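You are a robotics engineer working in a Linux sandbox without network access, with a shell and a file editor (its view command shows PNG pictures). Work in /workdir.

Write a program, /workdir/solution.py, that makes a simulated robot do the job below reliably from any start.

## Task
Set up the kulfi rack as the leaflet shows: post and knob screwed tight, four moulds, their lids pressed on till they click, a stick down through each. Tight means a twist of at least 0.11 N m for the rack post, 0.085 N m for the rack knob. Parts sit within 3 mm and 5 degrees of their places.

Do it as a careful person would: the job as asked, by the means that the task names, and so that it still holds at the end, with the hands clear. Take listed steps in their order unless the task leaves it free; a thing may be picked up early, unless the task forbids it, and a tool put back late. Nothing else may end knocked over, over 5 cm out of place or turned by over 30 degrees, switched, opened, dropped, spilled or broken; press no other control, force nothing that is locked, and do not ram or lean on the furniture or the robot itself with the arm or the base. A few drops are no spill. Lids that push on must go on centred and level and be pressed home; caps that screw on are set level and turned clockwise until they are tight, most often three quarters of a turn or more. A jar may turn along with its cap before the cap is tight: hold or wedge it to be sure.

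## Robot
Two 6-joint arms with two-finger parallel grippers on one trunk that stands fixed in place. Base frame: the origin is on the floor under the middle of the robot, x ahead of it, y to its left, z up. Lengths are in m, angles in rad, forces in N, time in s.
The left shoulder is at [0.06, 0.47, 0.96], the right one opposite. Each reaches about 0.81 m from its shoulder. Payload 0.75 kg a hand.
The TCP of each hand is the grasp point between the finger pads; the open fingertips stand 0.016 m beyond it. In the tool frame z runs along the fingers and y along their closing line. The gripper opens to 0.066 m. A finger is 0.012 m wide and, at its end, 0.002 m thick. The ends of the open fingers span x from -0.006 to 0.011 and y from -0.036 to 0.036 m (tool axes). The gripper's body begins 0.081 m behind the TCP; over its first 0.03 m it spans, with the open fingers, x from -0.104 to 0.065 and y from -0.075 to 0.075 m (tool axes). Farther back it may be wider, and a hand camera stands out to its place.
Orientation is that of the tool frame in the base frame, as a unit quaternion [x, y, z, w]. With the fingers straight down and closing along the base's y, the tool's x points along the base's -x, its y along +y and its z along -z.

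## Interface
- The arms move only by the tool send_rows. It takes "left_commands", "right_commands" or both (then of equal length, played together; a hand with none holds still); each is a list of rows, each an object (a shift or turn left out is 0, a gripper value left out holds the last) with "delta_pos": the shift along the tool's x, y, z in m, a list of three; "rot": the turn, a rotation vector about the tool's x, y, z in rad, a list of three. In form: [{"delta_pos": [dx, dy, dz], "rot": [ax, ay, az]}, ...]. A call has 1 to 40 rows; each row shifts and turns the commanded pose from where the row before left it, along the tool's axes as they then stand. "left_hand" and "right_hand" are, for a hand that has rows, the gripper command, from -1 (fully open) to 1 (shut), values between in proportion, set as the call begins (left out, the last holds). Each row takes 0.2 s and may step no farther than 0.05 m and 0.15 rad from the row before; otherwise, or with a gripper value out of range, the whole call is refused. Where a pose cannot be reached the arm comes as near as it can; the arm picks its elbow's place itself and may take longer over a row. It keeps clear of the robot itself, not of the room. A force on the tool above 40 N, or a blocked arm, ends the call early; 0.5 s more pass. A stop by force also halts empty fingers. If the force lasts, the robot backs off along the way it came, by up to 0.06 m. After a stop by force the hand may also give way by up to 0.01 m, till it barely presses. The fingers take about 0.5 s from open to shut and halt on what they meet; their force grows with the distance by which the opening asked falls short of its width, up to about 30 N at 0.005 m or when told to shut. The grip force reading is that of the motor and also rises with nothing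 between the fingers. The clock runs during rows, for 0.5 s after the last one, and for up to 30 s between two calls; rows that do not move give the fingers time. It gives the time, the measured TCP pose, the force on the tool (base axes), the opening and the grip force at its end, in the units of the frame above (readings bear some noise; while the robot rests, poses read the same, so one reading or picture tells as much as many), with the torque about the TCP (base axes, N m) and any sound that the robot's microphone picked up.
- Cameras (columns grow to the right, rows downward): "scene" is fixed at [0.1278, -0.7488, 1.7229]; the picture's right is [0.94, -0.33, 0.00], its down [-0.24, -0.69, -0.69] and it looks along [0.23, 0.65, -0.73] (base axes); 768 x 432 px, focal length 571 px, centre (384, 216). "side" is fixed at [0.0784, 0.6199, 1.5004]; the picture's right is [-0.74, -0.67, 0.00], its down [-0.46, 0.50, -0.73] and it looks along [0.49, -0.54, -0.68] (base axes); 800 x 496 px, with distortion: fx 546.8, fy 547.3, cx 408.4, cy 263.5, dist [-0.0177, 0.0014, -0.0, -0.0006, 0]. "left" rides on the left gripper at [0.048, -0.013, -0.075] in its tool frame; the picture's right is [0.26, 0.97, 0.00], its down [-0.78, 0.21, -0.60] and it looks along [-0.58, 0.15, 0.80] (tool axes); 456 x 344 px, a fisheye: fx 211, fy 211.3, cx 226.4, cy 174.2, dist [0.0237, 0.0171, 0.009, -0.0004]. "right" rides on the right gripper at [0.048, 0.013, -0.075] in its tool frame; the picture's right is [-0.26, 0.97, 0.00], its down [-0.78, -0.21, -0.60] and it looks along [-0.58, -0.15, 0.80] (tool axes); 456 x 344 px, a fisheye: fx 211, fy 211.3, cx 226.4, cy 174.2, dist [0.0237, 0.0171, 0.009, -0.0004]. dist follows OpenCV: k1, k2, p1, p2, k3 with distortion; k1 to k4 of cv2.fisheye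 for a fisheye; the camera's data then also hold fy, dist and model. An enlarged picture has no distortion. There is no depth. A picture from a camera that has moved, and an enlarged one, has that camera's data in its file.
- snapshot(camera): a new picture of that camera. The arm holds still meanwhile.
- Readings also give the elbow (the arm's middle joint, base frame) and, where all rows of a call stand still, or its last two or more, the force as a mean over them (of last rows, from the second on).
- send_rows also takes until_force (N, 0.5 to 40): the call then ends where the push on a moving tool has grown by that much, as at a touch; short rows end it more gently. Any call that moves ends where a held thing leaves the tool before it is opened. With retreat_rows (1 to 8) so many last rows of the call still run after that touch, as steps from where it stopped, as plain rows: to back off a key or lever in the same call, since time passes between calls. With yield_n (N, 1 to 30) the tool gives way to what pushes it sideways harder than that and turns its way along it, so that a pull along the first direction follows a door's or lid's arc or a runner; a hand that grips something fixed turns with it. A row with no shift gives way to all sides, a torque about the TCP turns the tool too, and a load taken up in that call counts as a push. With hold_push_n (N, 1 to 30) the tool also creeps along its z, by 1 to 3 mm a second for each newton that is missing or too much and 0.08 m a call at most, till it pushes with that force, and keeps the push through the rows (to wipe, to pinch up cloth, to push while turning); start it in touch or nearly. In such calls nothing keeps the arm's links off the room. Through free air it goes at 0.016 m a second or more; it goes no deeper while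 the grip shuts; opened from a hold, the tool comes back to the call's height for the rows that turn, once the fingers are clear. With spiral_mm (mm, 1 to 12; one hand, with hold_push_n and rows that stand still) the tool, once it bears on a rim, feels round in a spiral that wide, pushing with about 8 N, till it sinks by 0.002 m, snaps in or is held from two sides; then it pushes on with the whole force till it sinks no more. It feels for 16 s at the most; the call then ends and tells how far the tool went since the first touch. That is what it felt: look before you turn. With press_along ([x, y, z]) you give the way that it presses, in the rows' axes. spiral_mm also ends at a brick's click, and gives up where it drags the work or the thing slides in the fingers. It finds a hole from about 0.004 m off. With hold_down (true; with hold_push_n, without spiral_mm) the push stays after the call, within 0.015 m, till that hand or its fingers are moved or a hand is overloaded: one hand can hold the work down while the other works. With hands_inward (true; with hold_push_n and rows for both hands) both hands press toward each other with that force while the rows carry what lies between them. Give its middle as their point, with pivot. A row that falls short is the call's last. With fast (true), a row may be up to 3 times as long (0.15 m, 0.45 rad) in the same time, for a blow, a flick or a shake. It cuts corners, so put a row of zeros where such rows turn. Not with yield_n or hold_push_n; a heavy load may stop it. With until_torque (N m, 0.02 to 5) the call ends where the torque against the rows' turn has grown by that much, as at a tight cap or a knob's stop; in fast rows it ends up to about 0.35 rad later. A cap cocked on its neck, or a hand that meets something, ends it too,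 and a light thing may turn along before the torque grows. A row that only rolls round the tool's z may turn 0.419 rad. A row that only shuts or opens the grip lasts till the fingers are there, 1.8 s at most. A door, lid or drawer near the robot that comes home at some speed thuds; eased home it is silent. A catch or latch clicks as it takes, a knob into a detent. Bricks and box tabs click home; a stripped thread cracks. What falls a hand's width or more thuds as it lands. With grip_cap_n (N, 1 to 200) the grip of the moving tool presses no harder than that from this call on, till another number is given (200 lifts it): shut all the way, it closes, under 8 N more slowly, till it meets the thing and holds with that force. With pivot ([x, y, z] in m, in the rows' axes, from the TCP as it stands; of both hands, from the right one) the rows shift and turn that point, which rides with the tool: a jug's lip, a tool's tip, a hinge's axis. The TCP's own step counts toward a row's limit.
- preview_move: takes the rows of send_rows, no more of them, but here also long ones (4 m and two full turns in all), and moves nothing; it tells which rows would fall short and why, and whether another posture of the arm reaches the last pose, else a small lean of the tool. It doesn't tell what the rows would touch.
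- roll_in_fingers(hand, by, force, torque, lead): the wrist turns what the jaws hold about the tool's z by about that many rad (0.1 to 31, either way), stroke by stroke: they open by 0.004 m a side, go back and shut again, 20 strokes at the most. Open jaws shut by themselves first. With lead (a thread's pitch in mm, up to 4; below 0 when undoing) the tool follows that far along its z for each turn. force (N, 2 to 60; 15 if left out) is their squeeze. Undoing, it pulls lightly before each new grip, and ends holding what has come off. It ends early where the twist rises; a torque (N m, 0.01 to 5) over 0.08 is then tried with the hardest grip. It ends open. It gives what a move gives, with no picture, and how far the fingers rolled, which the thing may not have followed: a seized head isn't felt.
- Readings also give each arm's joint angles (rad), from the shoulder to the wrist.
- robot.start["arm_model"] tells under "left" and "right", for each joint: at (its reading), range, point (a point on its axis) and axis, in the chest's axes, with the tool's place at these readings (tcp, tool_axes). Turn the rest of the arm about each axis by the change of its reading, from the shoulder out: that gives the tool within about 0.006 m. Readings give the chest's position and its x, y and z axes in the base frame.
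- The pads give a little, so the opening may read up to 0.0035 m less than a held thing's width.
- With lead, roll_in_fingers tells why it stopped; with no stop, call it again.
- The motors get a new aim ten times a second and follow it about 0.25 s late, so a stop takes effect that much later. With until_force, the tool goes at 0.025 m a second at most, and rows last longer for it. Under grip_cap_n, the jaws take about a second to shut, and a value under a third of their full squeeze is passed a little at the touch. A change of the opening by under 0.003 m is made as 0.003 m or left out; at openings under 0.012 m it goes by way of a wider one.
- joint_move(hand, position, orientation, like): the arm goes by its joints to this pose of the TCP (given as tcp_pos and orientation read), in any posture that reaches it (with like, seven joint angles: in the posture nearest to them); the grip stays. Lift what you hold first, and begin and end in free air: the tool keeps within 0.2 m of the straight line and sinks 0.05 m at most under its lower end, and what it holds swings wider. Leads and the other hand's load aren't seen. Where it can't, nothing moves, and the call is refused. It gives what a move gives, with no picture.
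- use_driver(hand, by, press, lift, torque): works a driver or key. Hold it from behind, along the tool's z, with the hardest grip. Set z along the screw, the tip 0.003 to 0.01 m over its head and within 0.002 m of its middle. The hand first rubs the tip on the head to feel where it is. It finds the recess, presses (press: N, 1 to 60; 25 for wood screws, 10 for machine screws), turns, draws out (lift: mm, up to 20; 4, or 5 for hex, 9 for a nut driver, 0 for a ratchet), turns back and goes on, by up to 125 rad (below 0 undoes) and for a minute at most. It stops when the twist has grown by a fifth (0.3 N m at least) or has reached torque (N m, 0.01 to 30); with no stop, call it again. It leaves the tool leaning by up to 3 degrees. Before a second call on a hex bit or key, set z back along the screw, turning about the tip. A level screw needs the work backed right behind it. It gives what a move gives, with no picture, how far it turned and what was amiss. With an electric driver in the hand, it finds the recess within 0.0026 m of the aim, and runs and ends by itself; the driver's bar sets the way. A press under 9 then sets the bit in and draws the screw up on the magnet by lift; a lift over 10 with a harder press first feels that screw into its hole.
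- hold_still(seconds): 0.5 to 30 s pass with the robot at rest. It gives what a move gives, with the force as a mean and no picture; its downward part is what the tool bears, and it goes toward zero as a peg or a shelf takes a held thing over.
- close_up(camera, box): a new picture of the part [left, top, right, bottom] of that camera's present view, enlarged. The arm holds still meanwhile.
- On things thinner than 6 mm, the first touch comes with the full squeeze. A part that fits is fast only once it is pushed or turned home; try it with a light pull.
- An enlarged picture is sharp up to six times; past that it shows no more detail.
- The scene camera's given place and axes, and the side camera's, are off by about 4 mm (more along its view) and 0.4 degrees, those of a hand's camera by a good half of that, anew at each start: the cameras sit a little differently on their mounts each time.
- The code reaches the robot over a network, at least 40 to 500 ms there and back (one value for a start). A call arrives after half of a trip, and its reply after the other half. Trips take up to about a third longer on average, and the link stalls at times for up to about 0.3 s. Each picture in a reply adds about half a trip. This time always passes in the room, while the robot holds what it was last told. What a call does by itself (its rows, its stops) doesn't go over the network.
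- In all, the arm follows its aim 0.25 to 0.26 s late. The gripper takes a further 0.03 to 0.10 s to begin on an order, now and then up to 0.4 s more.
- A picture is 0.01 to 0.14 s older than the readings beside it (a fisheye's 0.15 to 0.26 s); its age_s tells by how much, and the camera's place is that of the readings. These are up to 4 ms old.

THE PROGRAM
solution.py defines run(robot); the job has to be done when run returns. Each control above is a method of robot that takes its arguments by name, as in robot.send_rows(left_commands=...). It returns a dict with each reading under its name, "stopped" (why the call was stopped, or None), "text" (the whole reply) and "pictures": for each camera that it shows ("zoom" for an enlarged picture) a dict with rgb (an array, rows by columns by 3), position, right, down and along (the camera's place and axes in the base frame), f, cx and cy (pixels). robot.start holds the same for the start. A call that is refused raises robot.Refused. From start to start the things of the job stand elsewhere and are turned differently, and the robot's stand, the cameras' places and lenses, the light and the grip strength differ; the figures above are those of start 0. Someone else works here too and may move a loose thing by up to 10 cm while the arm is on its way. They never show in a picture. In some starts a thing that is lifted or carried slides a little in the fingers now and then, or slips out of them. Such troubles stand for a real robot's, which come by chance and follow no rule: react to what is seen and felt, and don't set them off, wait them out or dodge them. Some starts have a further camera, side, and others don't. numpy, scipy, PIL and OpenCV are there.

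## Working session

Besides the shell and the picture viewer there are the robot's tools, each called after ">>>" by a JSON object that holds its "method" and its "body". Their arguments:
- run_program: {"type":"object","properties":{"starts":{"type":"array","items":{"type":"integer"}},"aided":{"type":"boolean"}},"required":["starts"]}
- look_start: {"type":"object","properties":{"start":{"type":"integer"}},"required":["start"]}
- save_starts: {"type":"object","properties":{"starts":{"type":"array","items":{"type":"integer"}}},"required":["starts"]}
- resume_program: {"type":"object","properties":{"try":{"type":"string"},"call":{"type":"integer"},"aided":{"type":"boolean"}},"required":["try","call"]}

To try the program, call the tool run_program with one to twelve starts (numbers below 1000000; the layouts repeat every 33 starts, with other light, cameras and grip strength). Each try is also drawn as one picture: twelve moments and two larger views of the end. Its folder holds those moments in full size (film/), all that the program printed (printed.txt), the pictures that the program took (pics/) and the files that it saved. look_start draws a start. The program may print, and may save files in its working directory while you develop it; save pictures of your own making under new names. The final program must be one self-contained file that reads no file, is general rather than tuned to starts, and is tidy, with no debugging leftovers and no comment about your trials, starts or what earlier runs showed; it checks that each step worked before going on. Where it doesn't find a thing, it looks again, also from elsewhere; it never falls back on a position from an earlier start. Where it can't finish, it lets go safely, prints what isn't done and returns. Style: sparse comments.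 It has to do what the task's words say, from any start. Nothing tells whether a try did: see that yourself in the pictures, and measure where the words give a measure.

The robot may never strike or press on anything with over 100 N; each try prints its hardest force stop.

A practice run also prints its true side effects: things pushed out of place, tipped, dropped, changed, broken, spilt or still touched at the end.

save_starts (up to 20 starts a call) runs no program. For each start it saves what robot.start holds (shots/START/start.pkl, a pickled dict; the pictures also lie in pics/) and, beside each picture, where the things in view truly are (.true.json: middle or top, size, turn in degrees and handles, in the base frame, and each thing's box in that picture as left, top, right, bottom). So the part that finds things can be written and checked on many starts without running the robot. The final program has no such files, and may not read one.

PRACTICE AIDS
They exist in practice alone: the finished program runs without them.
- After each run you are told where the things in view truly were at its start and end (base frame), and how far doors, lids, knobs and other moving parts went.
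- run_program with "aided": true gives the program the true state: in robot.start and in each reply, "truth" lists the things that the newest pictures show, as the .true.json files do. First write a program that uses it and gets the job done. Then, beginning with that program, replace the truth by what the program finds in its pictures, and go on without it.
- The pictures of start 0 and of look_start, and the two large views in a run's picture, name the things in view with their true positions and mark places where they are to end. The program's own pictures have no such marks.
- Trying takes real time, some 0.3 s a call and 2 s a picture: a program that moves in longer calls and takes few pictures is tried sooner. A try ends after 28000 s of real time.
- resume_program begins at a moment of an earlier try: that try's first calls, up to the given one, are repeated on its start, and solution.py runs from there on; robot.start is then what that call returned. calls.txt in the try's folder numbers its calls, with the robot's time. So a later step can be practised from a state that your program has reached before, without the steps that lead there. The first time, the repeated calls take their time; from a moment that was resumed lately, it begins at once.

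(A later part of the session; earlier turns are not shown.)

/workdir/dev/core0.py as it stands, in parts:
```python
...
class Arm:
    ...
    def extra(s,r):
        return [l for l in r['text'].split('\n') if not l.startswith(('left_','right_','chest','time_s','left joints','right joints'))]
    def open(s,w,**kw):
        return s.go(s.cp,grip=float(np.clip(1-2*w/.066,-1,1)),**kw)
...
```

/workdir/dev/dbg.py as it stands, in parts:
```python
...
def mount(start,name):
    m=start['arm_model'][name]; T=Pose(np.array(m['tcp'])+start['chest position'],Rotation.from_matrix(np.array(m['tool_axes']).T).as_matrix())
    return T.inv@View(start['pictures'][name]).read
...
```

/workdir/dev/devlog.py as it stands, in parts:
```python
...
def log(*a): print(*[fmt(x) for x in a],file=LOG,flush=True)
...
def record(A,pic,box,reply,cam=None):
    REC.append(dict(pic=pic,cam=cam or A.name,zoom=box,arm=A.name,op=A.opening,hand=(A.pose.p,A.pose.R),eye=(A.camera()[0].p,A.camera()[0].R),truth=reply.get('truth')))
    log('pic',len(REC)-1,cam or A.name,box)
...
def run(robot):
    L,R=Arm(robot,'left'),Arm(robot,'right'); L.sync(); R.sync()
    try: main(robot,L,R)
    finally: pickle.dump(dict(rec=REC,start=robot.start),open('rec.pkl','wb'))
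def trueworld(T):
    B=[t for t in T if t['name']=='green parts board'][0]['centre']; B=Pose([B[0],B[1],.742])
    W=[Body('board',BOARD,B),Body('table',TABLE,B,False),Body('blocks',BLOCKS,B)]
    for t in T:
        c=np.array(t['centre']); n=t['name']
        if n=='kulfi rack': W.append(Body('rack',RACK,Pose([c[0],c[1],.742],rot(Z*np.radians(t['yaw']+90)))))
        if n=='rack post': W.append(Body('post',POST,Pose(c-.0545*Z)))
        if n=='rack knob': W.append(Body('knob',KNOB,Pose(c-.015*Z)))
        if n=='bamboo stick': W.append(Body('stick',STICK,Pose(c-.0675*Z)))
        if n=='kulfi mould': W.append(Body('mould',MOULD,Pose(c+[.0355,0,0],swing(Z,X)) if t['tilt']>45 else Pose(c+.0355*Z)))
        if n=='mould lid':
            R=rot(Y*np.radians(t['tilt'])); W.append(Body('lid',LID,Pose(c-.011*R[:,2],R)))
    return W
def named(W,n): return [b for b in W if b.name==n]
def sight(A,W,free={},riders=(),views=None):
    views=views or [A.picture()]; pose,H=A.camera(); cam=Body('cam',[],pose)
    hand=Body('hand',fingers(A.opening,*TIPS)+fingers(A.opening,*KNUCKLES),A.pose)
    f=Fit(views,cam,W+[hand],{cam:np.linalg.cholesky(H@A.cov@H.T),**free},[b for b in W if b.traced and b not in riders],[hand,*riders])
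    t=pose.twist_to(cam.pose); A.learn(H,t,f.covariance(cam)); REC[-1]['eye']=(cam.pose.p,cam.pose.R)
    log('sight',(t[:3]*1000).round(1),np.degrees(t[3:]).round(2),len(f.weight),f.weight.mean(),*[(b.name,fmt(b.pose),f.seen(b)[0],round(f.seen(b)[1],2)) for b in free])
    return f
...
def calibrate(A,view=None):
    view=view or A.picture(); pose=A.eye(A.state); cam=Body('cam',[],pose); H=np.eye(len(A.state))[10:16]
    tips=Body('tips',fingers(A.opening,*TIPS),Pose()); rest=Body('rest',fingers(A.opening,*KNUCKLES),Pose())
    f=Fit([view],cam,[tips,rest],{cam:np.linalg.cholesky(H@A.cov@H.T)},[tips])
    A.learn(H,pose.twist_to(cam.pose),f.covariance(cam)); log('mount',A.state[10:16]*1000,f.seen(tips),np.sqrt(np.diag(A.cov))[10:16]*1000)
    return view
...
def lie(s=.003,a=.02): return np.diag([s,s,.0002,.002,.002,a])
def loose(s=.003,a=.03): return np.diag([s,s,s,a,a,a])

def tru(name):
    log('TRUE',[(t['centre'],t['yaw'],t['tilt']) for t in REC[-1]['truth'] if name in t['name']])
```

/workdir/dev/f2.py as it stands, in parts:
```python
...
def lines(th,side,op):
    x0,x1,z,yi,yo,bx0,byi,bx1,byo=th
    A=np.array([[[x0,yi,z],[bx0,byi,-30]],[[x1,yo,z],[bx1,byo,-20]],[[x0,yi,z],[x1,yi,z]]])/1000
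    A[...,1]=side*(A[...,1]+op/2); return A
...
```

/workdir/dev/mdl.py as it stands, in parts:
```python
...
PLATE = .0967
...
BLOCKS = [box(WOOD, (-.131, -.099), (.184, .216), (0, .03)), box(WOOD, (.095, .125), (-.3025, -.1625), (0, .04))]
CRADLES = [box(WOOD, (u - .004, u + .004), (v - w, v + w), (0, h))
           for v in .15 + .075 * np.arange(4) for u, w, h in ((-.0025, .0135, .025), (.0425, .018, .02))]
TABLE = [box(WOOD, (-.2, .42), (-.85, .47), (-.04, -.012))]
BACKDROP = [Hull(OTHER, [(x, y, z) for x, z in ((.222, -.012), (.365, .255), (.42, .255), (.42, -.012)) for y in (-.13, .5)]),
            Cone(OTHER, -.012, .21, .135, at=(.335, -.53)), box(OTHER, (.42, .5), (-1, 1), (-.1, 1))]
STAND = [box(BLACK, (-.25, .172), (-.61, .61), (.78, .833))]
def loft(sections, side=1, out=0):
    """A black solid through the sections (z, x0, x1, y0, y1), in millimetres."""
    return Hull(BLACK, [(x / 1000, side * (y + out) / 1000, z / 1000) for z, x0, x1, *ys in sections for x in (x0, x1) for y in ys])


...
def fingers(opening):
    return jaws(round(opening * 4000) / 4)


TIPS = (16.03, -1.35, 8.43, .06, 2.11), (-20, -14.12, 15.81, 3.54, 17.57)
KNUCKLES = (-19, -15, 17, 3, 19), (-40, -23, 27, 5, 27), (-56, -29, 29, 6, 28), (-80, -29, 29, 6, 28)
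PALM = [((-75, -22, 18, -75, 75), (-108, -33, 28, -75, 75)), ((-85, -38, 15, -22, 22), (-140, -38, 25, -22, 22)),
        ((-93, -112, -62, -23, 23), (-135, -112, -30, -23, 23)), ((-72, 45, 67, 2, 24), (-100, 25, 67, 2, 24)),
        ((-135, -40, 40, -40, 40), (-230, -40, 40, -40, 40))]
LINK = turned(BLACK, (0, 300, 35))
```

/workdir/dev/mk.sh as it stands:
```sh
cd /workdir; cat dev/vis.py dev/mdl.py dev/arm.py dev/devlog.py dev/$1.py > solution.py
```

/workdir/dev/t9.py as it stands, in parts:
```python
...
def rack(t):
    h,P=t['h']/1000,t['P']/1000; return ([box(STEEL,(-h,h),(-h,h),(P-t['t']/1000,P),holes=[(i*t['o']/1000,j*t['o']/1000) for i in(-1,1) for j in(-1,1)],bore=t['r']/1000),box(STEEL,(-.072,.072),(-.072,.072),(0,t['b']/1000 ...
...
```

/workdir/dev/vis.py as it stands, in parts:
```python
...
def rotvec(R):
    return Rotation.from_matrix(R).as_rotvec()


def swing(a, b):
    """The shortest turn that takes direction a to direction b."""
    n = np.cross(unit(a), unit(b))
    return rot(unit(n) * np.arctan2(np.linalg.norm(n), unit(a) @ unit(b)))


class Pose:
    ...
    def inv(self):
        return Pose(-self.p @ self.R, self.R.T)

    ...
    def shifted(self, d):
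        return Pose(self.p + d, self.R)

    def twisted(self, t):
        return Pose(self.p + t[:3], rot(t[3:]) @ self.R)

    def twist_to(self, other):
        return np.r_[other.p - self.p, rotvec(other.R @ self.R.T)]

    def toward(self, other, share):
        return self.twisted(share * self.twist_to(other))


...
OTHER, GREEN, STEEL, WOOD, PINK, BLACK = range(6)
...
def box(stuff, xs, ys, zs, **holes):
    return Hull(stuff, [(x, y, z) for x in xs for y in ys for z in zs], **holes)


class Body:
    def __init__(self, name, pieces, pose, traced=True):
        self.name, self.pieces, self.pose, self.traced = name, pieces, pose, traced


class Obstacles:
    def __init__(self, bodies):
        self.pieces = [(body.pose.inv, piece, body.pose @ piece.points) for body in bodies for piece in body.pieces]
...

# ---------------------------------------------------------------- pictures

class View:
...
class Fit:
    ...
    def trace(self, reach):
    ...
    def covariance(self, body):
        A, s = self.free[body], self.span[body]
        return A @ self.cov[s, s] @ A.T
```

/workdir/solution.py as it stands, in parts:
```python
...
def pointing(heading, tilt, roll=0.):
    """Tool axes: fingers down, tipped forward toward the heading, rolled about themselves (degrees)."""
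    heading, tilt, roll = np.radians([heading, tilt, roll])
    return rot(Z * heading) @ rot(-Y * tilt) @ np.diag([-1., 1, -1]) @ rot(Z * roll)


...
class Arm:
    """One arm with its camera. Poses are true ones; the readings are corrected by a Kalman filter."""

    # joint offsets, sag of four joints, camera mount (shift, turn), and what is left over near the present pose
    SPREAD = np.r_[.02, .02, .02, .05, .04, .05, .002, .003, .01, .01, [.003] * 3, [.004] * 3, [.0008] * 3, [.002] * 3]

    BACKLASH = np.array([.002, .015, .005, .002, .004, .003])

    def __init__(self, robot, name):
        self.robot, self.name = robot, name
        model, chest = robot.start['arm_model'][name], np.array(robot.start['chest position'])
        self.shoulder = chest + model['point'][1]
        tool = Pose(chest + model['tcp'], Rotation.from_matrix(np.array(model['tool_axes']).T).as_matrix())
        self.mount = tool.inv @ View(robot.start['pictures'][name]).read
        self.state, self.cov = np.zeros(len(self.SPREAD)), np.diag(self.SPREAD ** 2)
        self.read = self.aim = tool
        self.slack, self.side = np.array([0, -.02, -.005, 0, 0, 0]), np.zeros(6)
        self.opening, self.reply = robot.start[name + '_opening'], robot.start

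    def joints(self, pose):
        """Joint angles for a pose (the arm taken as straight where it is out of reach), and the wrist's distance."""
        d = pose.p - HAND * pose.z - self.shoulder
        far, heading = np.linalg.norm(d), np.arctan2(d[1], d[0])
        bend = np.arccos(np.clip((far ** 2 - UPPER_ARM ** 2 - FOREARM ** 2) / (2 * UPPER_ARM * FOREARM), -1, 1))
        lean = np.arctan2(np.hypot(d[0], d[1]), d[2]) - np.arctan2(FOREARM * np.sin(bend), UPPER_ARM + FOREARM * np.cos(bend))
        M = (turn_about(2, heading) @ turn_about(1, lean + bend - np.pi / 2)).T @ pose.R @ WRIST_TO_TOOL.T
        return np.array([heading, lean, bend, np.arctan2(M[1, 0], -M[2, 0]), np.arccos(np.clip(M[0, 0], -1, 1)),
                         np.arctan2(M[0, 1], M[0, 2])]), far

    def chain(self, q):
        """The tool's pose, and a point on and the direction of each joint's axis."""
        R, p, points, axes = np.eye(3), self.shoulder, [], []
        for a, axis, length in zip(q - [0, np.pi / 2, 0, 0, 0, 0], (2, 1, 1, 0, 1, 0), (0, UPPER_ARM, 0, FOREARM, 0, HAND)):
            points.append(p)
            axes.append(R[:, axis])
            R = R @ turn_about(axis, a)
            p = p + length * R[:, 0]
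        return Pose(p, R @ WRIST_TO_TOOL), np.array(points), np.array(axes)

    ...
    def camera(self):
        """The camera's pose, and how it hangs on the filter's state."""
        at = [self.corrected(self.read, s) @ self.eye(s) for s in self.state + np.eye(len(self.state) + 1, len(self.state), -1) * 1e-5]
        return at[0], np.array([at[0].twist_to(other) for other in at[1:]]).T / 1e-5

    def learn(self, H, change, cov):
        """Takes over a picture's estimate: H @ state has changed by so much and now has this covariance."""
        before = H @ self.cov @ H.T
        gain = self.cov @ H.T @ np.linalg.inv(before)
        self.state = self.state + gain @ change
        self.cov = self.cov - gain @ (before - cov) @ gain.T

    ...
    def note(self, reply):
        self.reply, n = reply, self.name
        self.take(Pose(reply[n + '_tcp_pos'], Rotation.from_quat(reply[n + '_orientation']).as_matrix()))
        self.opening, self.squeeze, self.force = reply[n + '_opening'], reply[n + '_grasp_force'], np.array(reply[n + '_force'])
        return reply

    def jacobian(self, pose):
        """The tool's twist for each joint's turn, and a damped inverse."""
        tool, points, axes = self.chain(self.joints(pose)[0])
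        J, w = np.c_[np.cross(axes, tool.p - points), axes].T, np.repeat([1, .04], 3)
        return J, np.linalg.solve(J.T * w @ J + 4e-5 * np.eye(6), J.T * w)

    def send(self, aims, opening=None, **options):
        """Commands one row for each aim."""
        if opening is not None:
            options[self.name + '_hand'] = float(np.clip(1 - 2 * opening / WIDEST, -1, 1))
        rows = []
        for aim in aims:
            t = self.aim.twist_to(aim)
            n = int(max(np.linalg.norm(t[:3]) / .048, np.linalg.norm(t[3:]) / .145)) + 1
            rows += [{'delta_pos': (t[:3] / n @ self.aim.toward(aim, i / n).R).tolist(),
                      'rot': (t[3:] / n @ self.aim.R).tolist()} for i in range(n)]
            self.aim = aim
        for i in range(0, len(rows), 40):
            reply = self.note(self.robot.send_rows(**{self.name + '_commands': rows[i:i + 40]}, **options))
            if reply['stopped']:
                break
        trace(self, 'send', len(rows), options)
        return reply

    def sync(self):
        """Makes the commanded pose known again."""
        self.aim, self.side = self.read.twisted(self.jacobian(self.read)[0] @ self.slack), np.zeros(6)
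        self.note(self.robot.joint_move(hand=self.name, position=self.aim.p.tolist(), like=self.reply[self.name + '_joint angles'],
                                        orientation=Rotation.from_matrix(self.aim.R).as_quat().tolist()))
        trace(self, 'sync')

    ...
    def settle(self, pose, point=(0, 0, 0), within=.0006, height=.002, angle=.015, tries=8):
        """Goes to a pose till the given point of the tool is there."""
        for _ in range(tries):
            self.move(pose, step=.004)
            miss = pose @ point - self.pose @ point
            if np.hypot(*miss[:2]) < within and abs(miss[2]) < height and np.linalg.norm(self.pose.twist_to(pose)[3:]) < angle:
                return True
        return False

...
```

View /tmp/a.png

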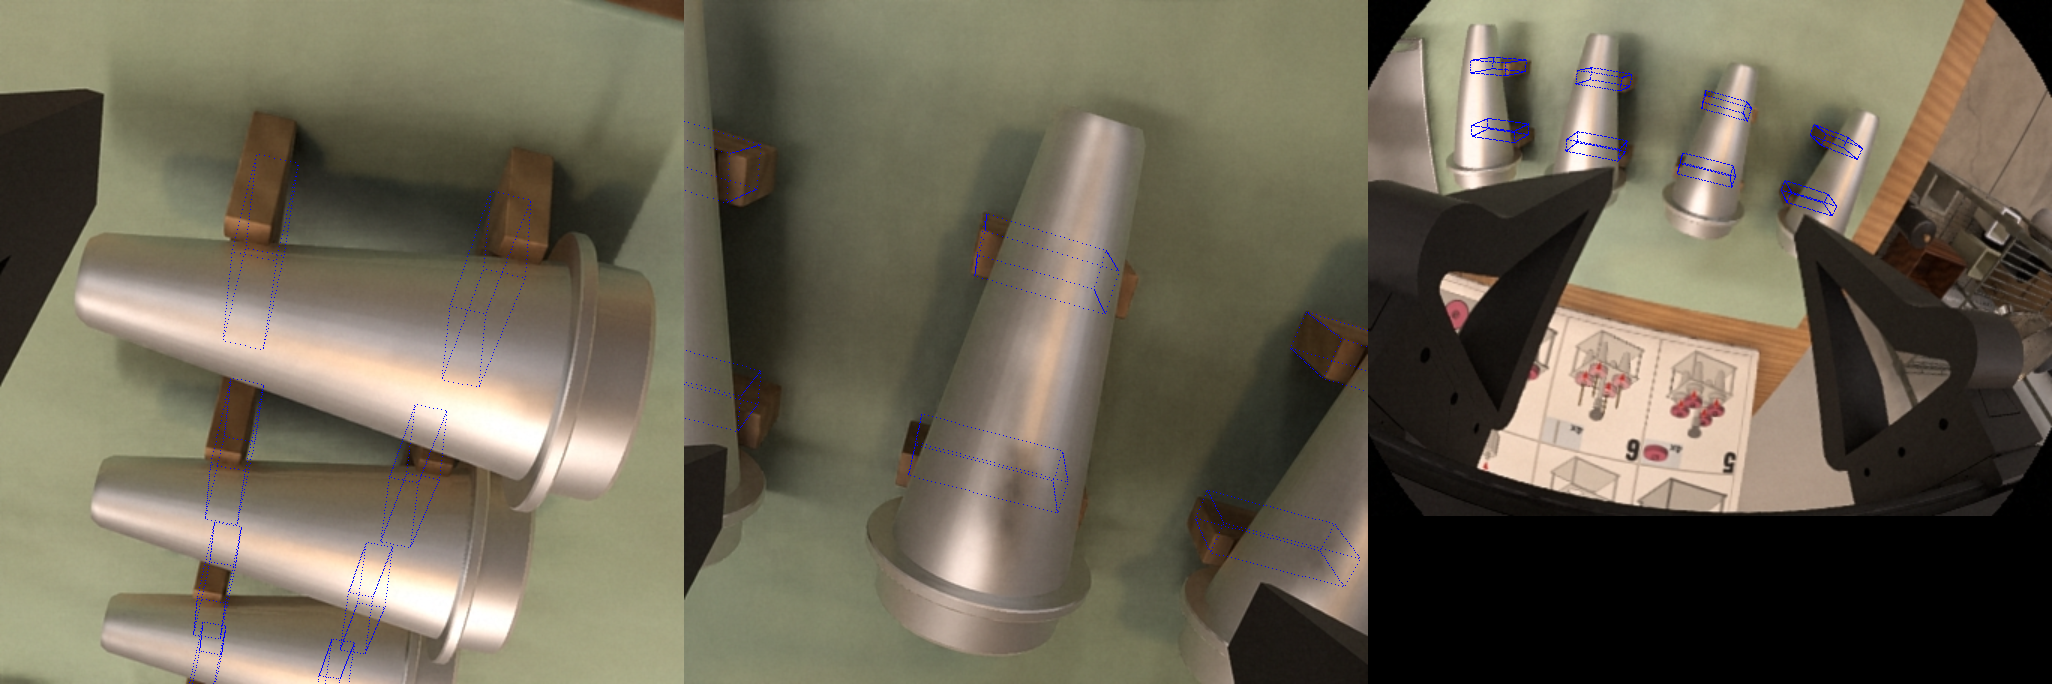

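```bash
cd /workdir/dev; python3 - <<'E'
s=open('mdl.py').read()
s=s.replace("box(WOOD, (u - .004, u + .004), (v - w, v + w), (0, h))","box(WOOD, (u - .0045, u + .0045), (v - w, v + w), (0, h))").replace("((-.0025, .0135, .025), (.0425, .018, .02))","((-.003, .019, .026), (.0455, .024, .019))")
open('mdl.py','w').write(s)
s=open('vis.py').read()
s=s.replace('''    def __init__(self, name, pieces, pose, traced=True):
        self.name, self.pieces, self.pose, self.traced = name, pieces, pose, traced
''','''    def __init__(self, name, pieces, pose, traced=True):
        self.name, self.pieces, self.pose, self.traced = name, list(pieces), pose, traced

    def at(self, pose):
        return Body(self.name, self.pieces, pose)
''')
open('vis.py','w').write(s)
E
cat > arm.py <<'E'
# ---------------------------------------------------------------- arms

UPPER_ARM, FOREARM, HAND = .3059, .3, .1997
WRIST_TO_TOOL = np.array([[0., 0, 1], [0, 1, 0], [-1, 0, 0]])
WIDEST = .066


def pointing(heading, tilt, roll=0.):
    """Tool axes: fingers down, tipped forward toward the heading, rolled about themselves (degrees)."""
    heading, tilt, roll = np.radians([heading, tilt, roll])
    return about(2, heading) @ about(1, -tilt) @ np.diag([-1., 1, -1]) @ about(2, roll)


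def about(axis, a):
    c, s = np.cos(a), np.sin(a)
    return np.array([[1, 0, 0], [0, c, -s], [0, s, c]] if axis == 0 else
                    [[c, 0, s], [0, 1, 0], [-s, 0, c]] if axis == 1 else [[c, -s, 0], [s, c, 0], [0, 0, 1]])


def beyond(value, limit, scale):
    return (np.maximum(value - limit, 0) / scale) ** 2


class Arm:
    """One arm with its camera. Poses are true ones; the readings are corrected by a Kalman filter."""

    # joint offsets, sag of four joints, camera mount, shift against the board, and what is left near the present pose
    SPREAD = np.r_[.02, .02, .02, .05, .04, .05, .002, .003, .01, .01, [.003] * 3, [.004] * 3,
                   [.003] * 3, [.0008] * 3, [.002] * 3]
    BACKLASH = np.array([.002, .015, .005, .002, .004, .003])

    def __init__(self, robot, name):
        self.robot, self.name = robot, name
        model, chest = robot.start['arm_model'][name], np.array(robot.start['chest position'])
        self.shoulder = chest + model['point'][1]
        tool = Pose(chest + model['tcp'], Rotation.from_matrix(np.array(model['tool_axes']).T).as_matrix())
        self.mount = tool.inv @ View(robot.start['pictures'][name]).read
        self.palm = [loft(sections, np.sign(self.mount.p[1])) for sections in PALM]
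        self.state, self.cov = np.zeros(len(self.SPREAD)), np.diag(self.SPREAD ** 2)
        self.read = self.aim = tool
        self.slack, self.side = np.array([0, -.02, -.005, 0, 0, 0]), np.zeros(6)
        self.part = self.hold = None
        self.note(robot.start)

    def joints(self, pose):
        """Joint angles for a pose (the arm taken as straight where it is out of reach), and the wrist's distance."""
        d = pose.p - HAND * pose.z - self.shoulder
        far, heading = np.linalg.norm(d), np.arctan2(d[1], d[0])
        bend = np.arccos(np.clip((far ** 2 - UPPER_ARM ** 2 - FOREARM ** 2) / (2 * UPPER_ARM * FOREARM), -1, 1))
        lean = np.arctan2(np.hypot(d[0], d[1]), d[2]) - np.arctan2(FOREARM * np.sin(bend), UPPER_ARM + FOREARM * np.cos(bend))
        M = (about(2, heading) @ about(1, lean + bend - np.pi / 2)).T @ pose.R @ WRIST_TO_TOOL.T
        return np.array([heading, lean, bend, np.arctan2(M[1, 0], -M[2, 0]), np.arccos(np.clip(M[0, 0], -1, 1)),
                         np.arctan2(M[0, 1], M[0, 2])]), far

    def chain(self, q):
        """The tool's pose, and a point on and the direction of each joint's axis."""
        R, p, points, axes = np.eye(3), self.shoulder, [], []
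        for a, axis, length in zip(q - [0, np.pi / 2, 0, 0, 0, 0], (2, 1, 1, 0, 1, 0), (0, UPPER_ARM, 0, FOREARM, 0, HAND)):
            points.append(p)
            axes.append(R[:, axis])
            R = R @ about(axis, a)
            p = p + length * R[:, 0]
        return Pose(p, R @ WRIST_TO_TOOL), np.array(points), np.array(axes)

    def strain(self, pose):
        """What a pose costs for being near the arm's limits; infinite beyond them."""
        q, far = self.joints(pose)
        near = np.array([far, -far, q[1], abs(q[3]), -q[4], q[4], abs(q[5])])
        if (near > [.597, -.2, 1.36, 2.7, -.25, 2.05, 2.85]).any():
            return np.inf
        return beyond(near, [.55, -.3, 1.15, 1.5, -.6, 1.8, 1.6], [.025, .08, .15, 1.2, .3, .25, 1.2]).sum()

    def bodies(self, pose, opening):
        """Fingertips, the rest of the hand, and the forearm."""
        elbow, wrist = self.chain(self.joints(pose)[0])[1][3:5]
        return [Body('tips', fingers(opening)[:2], pose, False), Body('hand', fingers(opening)[2:] + self.palm, pose, False),
                Body('forearm', LINK, Pose(elbow, swing(Z, wrist - elbow)), False)]

    def loads(self, q):
        tool, points, axes = self.chain(q)
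        weights = [(.8, (points[1] + points[2]) / 2), (.7, (points[2] + 2 * points[4]) / 3), (.75, tool @ [-.02, 0, -.1])]
        moments = np.array([9.81 * sum(m * (c - points[j]) for m, c in weights[min(j - 1, 2):]) for j in range(1, 5)])
        return moments[:, 0] * axes[1:5, 1] - moments[:, 1] * axes[1:5, 0]

    def corrected(self, read, state):
        q = self.joints(read)[0]
        true = self.chain(q + state[:6] + np.r_[0, state[6:10] * self.loads(q), 0])[0]
        return (true @ (self.chain(q)[0].inv @ read)).shifted(state[16:19]).twisted(state[19:])

    def eye(self, state):
        return self.mount.twisted(state[10:16])

    @property
    def pose(self):
        return self.corrected(self.read, self.state)

    def as_read(self, pose):
        read = pose
        for _ in range(4):
            read = read.twisted(self.corrected(read, self.state).twist_to(pose))
        return read

    def camera(self):
        """The camera's pose, and how it hangs on the filter's state."""
        states = self.state + np.eye(len(self.state) + 1, len(self.state), -1) * 1e-5
        at = [self.corrected(self.read, s) @ self.eye(s) for s in states]
        return at[0], np.array([at[0].twist_to(other) for other in at[1:]]).T / 1e-5

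    def learn(self, H, change, cov):
        """Takes over a picture's estimate: H @ state has changed by so much and now has this covariance."""
        before = H @ self.cov @ H.T
        gain = self.cov @ H.T @ np.linalg.inv(before)
        self.state = self.state + gain @ change
        self.cov = self.cov - gain @ (before - cov) @ gain.T

    def take(self, read):
        moved = self.read.twist_to(read)
        way = np.linalg.norm(moved[:3]) / .15 + np.linalg.norm(moved[3:]) / .8
        kept = np.r_[np.ones(19), np.full(6, np.exp(-way))]
        self.state, self.read = self.state * kept, read
        self.cov = self.cov * np.outer(kept, kept) + np.diag((1 - kept ** 2) * self.SPREAD ** 2)
        self.cov[16:18, 16:18] += np.eye(2) * .0003 ** 2

    def note(self, reply):
        self.reply, n = reply, self.name
        self.take(Pose(reply[n + '_tcp_pos'], Rotation.from_quat(reply[n + '_orientation']).as_matrix()))
        self.opening, self.squeeze, self.force = reply[n + '_opening'], reply[n + '_grasp_force'], np.array(reply[n + '_force'])
        return reply

    def jacobian(self, pose):
        """The tool's twist for each joint's turn, and a damped inverse."""
        tool, points, axes = self.chain(self.joints(pose)[0])
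        J, w = np.c_[np.cross(axes, tool.p - points), axes].T, np.repeat([1, .04], 3)
        return J, np.linalg.solve(J.T * w @ J + 4e-5 * np.eye(6), J.T * w)

    def send(self, aims, opening=None, **options):
        """Commands one row for each aim."""
        if opening is not None:
            options[self.name + '_hand'] = float(np.clip(1 - 2 * opening / WIDEST, -1, 1))
        rows = []
        for aim in aims:
            t = self.aim.twist_to(aim)
            n = int(max(np.linalg.norm(t[:3]) / .048, np.linalg.norm(t[3:]) / .145)) + 1
            rows += [{'delta_pos': (t[:3] / n @ self.aim.toward(aim, i / n).R).tolist(),
                      'rot': (t[3:] / n @ self.aim.R).tolist()} for i in range(n)]
            self.aim = aim
        for i in range(0, len(rows), 40):
            reply = self.note(self.robot.send_rows(**{self.name + '_commands': rows[i:i + 40]}, **options))
            if reply['stopped']:
                break
        trace(self, 'send', len(rows), options)
        return reply

    def sync(self):
        """Makes the commanded pose known again."""
        self.aim, self.side = self.read.twisted(self.jacobian(self.read)[0] @ self.slack), np.zeros(6)
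        self.note(self.robot.joint_move(hand=self.name, position=self.aim.p.tolist(), like=self.reply[self.name + '_joint angles'],
                                        orientation=Rotation.from_matrix(self.aim.R).as_quat().tolist()))
        trace(self, 'sync')

    def follow(self, reads, still=1, free=True, **options):
        """Goes through poses as read, leading each joint by its friction."""
        start, aims = self.read, []
        for before, way in zip([start] + reads, reads):
            J, back = self.jacobian(way)
            step = back @ before.twist_to(way)
            self.side = np.clip(self.side + np.sign(step) * np.maximum(abs(step) - .15 * self.BACKLASH, 0) / .0015, -1, 1)
            aims.append(way.twisted(J @ (self.slack + self.side * self.BACKLASH)))
        reply = self.send(aims + aims[-1:] * still, **options)
        miss = back @ self.read.twist_to(reads[-1])
        friction(self, back, free, start)
        if free:
            moving = (miss * self.side > 0) | (abs(back @ start.twist_to(self.read)) > .003)
            self.slack += np.clip(.7 * miss * moving, -.008, .008)
        return reply

    def move(self, *poses, step=.02, turn=.1, **options):
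        """Goes in straight lines."""
        reads = [self.read]
        for goal in map(self.as_read, poses):
            at, t = reads[-1], reads[-1].twist_to(goal)
            n = int(max(np.linalg.norm(t[:3]) / step, np.linalg.norm(t[3:]) / turn)) + 1
            reads += [at.twisted(t * (i + 1) / n) for i in range(n)]
        return self.follow(reads[1:], **options)

    def sweep(self, *corners):
        """Joint angles along straight lines between the corners, about a row apart."""
        path = []
        for a, b in zip(corners, corners[1:]):
            n = int(np.max(abs(b - a) / [.055, .06, .09, .11, .1, .13])) + 1
            path += list(np.linspace(a, b, n + 1)[1:])
        return path

    def settle(self, pose, point=(0, 0, 0), within=.0006, height=.002, angle=.015, tries=8):
        """Goes to a pose till the given point of the tool is there."""
        for _ in range(tries):
            self.move(pose, step=.004)
            miss = pose @ point - self.pose @ point
            if np.hypot(*miss[:2]) < within and abs(miss[2]) < height and np.linalg.norm(self.pose.twist_to(pose)[3:]) < angle:
                return True
        return False

    def grip(self, opening, **options):
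        return self.send([self.aim] * 4, opening=opening, **options)

    def picture(self, box=None):
        reply = self.robot.close_up(camera=self.name, box=box) if box else self.robot.snapshot(camera=self.name)
        pic = reply['pictures']['zoom' if box else self.name]
        view = View(pic)
        self.take(view.read @ self.mount.inv)
        record(self, pic, box, reply)
        return view
E
cat > plan.py <<'E'
# ---------------------------------------------------------------- planning

class Trouble(Exception):
    pass


def grasp(height, heading, tilt, depth=.008, forward=.0025):
    """The tool's pose in a round part's frame when the pads close on its axis at this height."""
    R = pointing(heading, tilt)
    return Pose(Z * height - R @ [forward, 0, depth], R)


class Room:
    """What a hand has to keep clear of; the fingertips may come close to the things in floor."""

    def __init__(self, bodies, floor):
        self.all, self.floor = Obstacles(bodies), Obstacles([b for b in bodies if b in floor])
        self.rest = Obstacles([b for b in bodies if b not in floor])

    def gap(self, arm, pose, opening, least=.002):
        tips, *hand = arm.bodies(pose, opening)
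        gap = self.all.gap(hand, .014, least)
        if gap > least:
            gap = min(self.rest.gap([tips], gap, least), self.floor.gap([tips], .006) + .0085)
        return gap

    def best(self, arm, poses, opening, lifts=(0, .02, .05), extra=lambda pose: 0, limit=np.inf):
        """The cheapest of the poses, counting the way down to it, and its cost."""
        strains = [max(arm.strain(pose.shifted(Z * h)) for h in (lifts[0], lifts[-1])) + extra(pose) for pose in poses]
        found = None
        for i in np.argsort(strains):
            cost = strains[i]
            for h in lifts:
                if cost < limit:
                    gap = self.gap(arm, poses[i].shifted(Z * h), opening)
                    cost = max(cost, strains[i] + beyond(-gap, -.014, .005) if gap > .003 else np.inf)
            if cost < limit:
                found, limit = poses[i], cost
        return found, limit if found else np.inf


def route(arm, goal, bodies, opening):
    """Joint angles on a free way to the goal."""
    obstacles, ends = Obstacles(bodies), (arm.pose, goal)
    first, last = (arm.joints(pose)[0] for pose in ends)

    def gap(pose, least=-1):
        load = [arm.part.at(pose @ arm.hold)] if arm.part else []
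        return obstacles.gap(arm.bodies(pose, opening) + load, .025, least)

    spare = [gap(pose) - .003 for pose in ends]
    lift, fold = np.eye(6)[1], np.array([0, -1, 1.2, 0, 0, 0])
    ways = [(first - a * lift, last - b * lift) for a, b in ((0, 0), (.08, .08), (0, .16), (.16, 0), (.16, .16), (.28, .28), (.42, .42))]
    ways += [(first - a * lift, first - a * lift + b * fold, last - a * lift + b * fold, last - a * lift)
             for a in (.1, .25, .4) for b in (.3, .6)]
    for way in ways:
        path = arm.sweep(first, *way, last)
        for q in path:
            pose = arm.chain(q)[0]
            need = min(.02, *(s + .15 * np.linalg.norm(pose.p - end.p) for s, end in zip(spare, ends)))
            if gap(pose, need) < need:
                break
        else:
            return path
    raise Trouble('no free way')
E
python3 - <<'E'
s=open('devlog.py').read()
s=s.replace("fingers(A.opening,*TIPS)+fingers(A.opening,*KNUCKLES)","fingers(A.opening)").replace("fingers(A.opening,*TIPS)","fingers(A.opening)[:2]").replace("fingers(A.opening,*KNUCKLES)","fingers(A.opening)[2:]")
s=s.replace("Body('blocks',BLOCKS,B)]","Body('blocks',BLOCKS,B),Body('cradles',CRADLES,B,False),Body('backdrop',BACKDROP,B,False),Body('stand',STAND,Pose(),False)]")
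s=s.replace("dict(rec=REC,start=robot.start)","dict(rec=REC,start=robot.start,fr=FR)")
s+='''
FR=[]
def friction(A,back,free,start):
    q=A.joints(A.read)[0]; FR.append(dict(arm=A.name,q=q,load=A.loads(q),lag=back@A.read.twist_to(A.aim),side=A.side.copy(),free=free,moved=back@start.twist_to(A.read),slack=A.slack.copy()))
def go(A,goal,W,other,opening=None):
    op=max(opening or 0,A.opening)
    path=route(A,goal,[b for b in W if b is not A.part]+other.bodies(other.pose,other.opening),op)
    off=[A.joints(A.read)[0]-A.joints(A.pose)[0],A.joints(A.as_read(goal))[0]-path[-1]]
    A.follow([A.chain(q+off[0]+(off[1]-off[0])*(i+1)/len(path))[0] for i,q in enumerate(path)],still=2,opening=opening)
    log('  go miss',(A.pose.twist_to(goal)*1000).round(),'q',path[-1].round(2))
def room(W,other,skip,floor): return Room([b for b in W if b not in skip]+other.bodies(other.pose,other.opening),[b for b in W if b.name in floor])
def home(A): 
    s=np.sign(A.shoulder[1]); return Pose([.3,s*.42,1.02],pointing(-s*10,10))
HEAD=range(0,360,15)
'''
open('devlog.py','w').write(s)
open('mk.sh','w').write('cd /workdir; cat dev/vis.py dev/mdl.py dev/arm.py dev/plan.py dev/devlog.py dev/$1.py > solution.py\n')
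E
cat > e5.py <<'E'
import time
def main(robot,L,R):
    W=trueworld(robot.start['truth']); B=W[0].pose
    post=named(W,'post')[0]; rack=named(W,'rack')[0]; knob=named(W,'knob')[0]
    go(R,Pose([B.p[0]-.1,B.p[1]-.2,.95],pointing(30,10)),W,L); sight(R,W,views=[calibrate(R)])
    go(L,Pose([B.p[0]-.13,B.p[1]+.27,.95],pointing(-30,10)),W,R); sight(L,W,views=[calibrate(L)])
    go(R,home(R),W,L)
    def held(A,s=.002,a=.03):
        b=A.part; b.pose=A.pose@A.hold; sight(A,W,riders=[b]); b.pose=A.pose@A.hold; sight(A,W,{b:loose(s,a)}); A.hold=A.pose.inv@b.pose; log('hold',A.hold)
    def feed(part,h,op,top,depth):
        t0=time.process_time(); T=Pose(rack.pose@[0,0,top]); ra=room(W,R,[part],['board','table']); rb=room(W,R,[part],['rack','post']); opts=[]
        for tilt in range(0,65,10):
            a,ca=ra.best(L,[part.pose@grasp(h,k,tilt,depth) for k in HEAD],op); b,cb=rb.best(L,[T@grasp(h,k,tilt,depth) for k in HEAD],op,(0,.03))
            opts.append((ca+cb+tilt/50,tilt,a,b))
        c,tilt,G,P=min(opts,key=lambda o:o[0]); log('plan',[round(o[0],1) for o in opts],time.process_time()-t0,G,P)
        go(L,G.shifted(Z*.05),W,R,op); sight(L,W,{part:lie(.002,.001)}); L.settle(G.shifted(Z*.02),within=.001); sight(L,W)
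        L.settle(G); L.grip(0); L.part,L.hold=part,L.pose.inv@part.pose
        L.move(G.shifted(Z*.05),step=.004,still=2); held(L)
        def at(h,turn=0):
            Rr=about(2,np.radians(turn))@P.R; Rr=swing(Rr@L.hold.z,Z)@Rr; return Pose(rack.pose@[0,0,top+h]-Rr@L.hold.p,Rr)
        go(L,at(.04,15),W,R); held(L); L.settle(at(.02,15),L.hold.p,.001); held(L); L.settle(at(.012,15),L.hold.p)
        def foot(): log('foot',((L.pose@L.hold.p-rack.pose@[0,0,top])*1000).round(1))
        foot(); L.move(at(.005,15),step=.001,free=False); foot(); L.move(at(-.002,15),step=.001,free=False); foot()
        L.move(*[at(-.002,k) for k in (10,5,0,-5,-10,-15)],step=.003,turn=.04,free=False); foot()
        L.grip(op); L.part=None; part.pose=Pose(rack.pose@[0,0,top+.004]); L.move(L.pose.shifted(Z*.04-L.pose.z*.02),step=.005); L.picture(); tru('rack')
        go(L,home(L),W,R)
    def screw(part,h,op,depth):
        head=np.degrees(np.arctan2(*(rack.pose.p-R.shoulder)[1::-1]))
        G=lambda:part.pose@grasp(h,head-np.degrees(rotvec(part.pose.R)[2]),0,depth,0)
        go(R,G().shifted(Z*.04),W,L,op); sight(R,W,{rack:lie(.003,.05),part:loose(.003,.01)}); R.settle(G().shifted(Z*.02)); sight(R,W,{part:loose(.001,.01)}); R.settle(G())
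        for k in range(3):
            r=R.note(robot.roll_in_fingers(hand='right',by=12.,lead=1.,force=15,torque=.15)); trace(R,'roll'); R.picture(); tru('rack')
        R.sync(); R.grip(op); R.move(R.pose.shifted(Z*.04),step=.005); part.pose=part.pose.shifted(-Z*.004); sight(R,W,{rack:lie(.004,.15),part:loose(.004,.01)}); go(R,home(R),W,L)
    feed(post,.087,.04,PLATE,.003); screw(post,.086,.036,.003)
    feed(knob,.02,.054,PLATE+.1,.008); screw(knob,.02,.05,.007)
E
sh mk.sh e5
```

```text
(no output)
```

>>> {"method": "run_program", "body": {"starts": [12], "aided": true}}

```text
start 12: the program ran to its end; ended at 318 s after 103 calls; force stops 0; side effects: none; picture: runs/012_start12/film.png
truly, at the start (base frame, m): kulfi mould middle [0.436, 0.03, 0.775], turned -90.0 degrees; bamboo stick middle [0.529, -0.3, 0.809], turned -90.0 degrees; kulfi mould middle [0.436, 0.105, 0.775], turned -90.0 degrees; bamboo stick middle [0.529, -0.335, 0.809], turned -90.0 degrees; kulfi mould middle [0.436, 0.18, 0.775], turned -90.0 degrees; bamboo stick middle [0.529, -0.37, 0.809], turned -90.0 degrees; kulfi mould middle [0.436, 0.255, 0.775], turned -90.0 degrees; bamboo stick middle [0.529, -0.405, 0.809], turned -90.0 degrees; rack post middle [0.304, 0.08, 0.796], turned -90.0 degrees; rack knob middle [0.28, 0.262, 0.757], turned 83.0 degrees; mould lid middle [0.43, -0.46, 0.753], turned 113.0 degrees; mould lid middle [0.394, -0.365, 0.753], turned 91.0 degrees; mould lid middle [0.593, -0.113, 0.753], turned 70.0 degrees; mould lid middle [0.581, -0.324, 0.753], turned 62.0 degrees; kulfi rack middle [0.469, -0.12, 0.794], turned -90.0 degrees; green parts board middle [0.419, -0.12, 0.756], turned -90.0 degrees
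truly, at the end (base frame, m): kulfi mould middle [0.436, 0.03, 0.775], turned -90.0 degrees; bamboo stick middle [0.529, -0.3, 0.809], turned -90.0 degrees; kulfi mould middle [0.436, 0.105, 0.775], turned -90.0 degrees; bamboo stick middle [0.529, -0.335, 0.809], turned -90.0 degrees; kulfi mould middle [0.436, 0.18, 0.775], turned -90.0 degrees; bamboo stick middle [0.529, -0.37, 0.809], turned -90.0 degrees; kulfi mould middle [0.436, 0.255, 0.775], turned -90.0 degrees; bamboo stick middle [0.529, -0.405, 0.809], turned -90.0 degrees; rack post middle [0.469, -0.122, 0.896], turned 17.0 degrees; rack knob middle [0.525, -0.569, 0.745], turned -17.0 degrees; mould lid middle [0.428, -0.461, 0.753], turned 111.0 degrees; mould lid middle [0.394, -0.365, 0.753], turned 91.0 degrees; mould lid middle [0.593, -0.113, 0.753], turned 70.0 degrees; mould lid middle [0.581, -0.324, 0.753], turned 62.0 degrees; kulfi rack middle [0.469, -0.122, 0.794], turned -91.0 degrees; green parts board middle [0.419, -0.12, 0.756], turned -90.0 degrees
```

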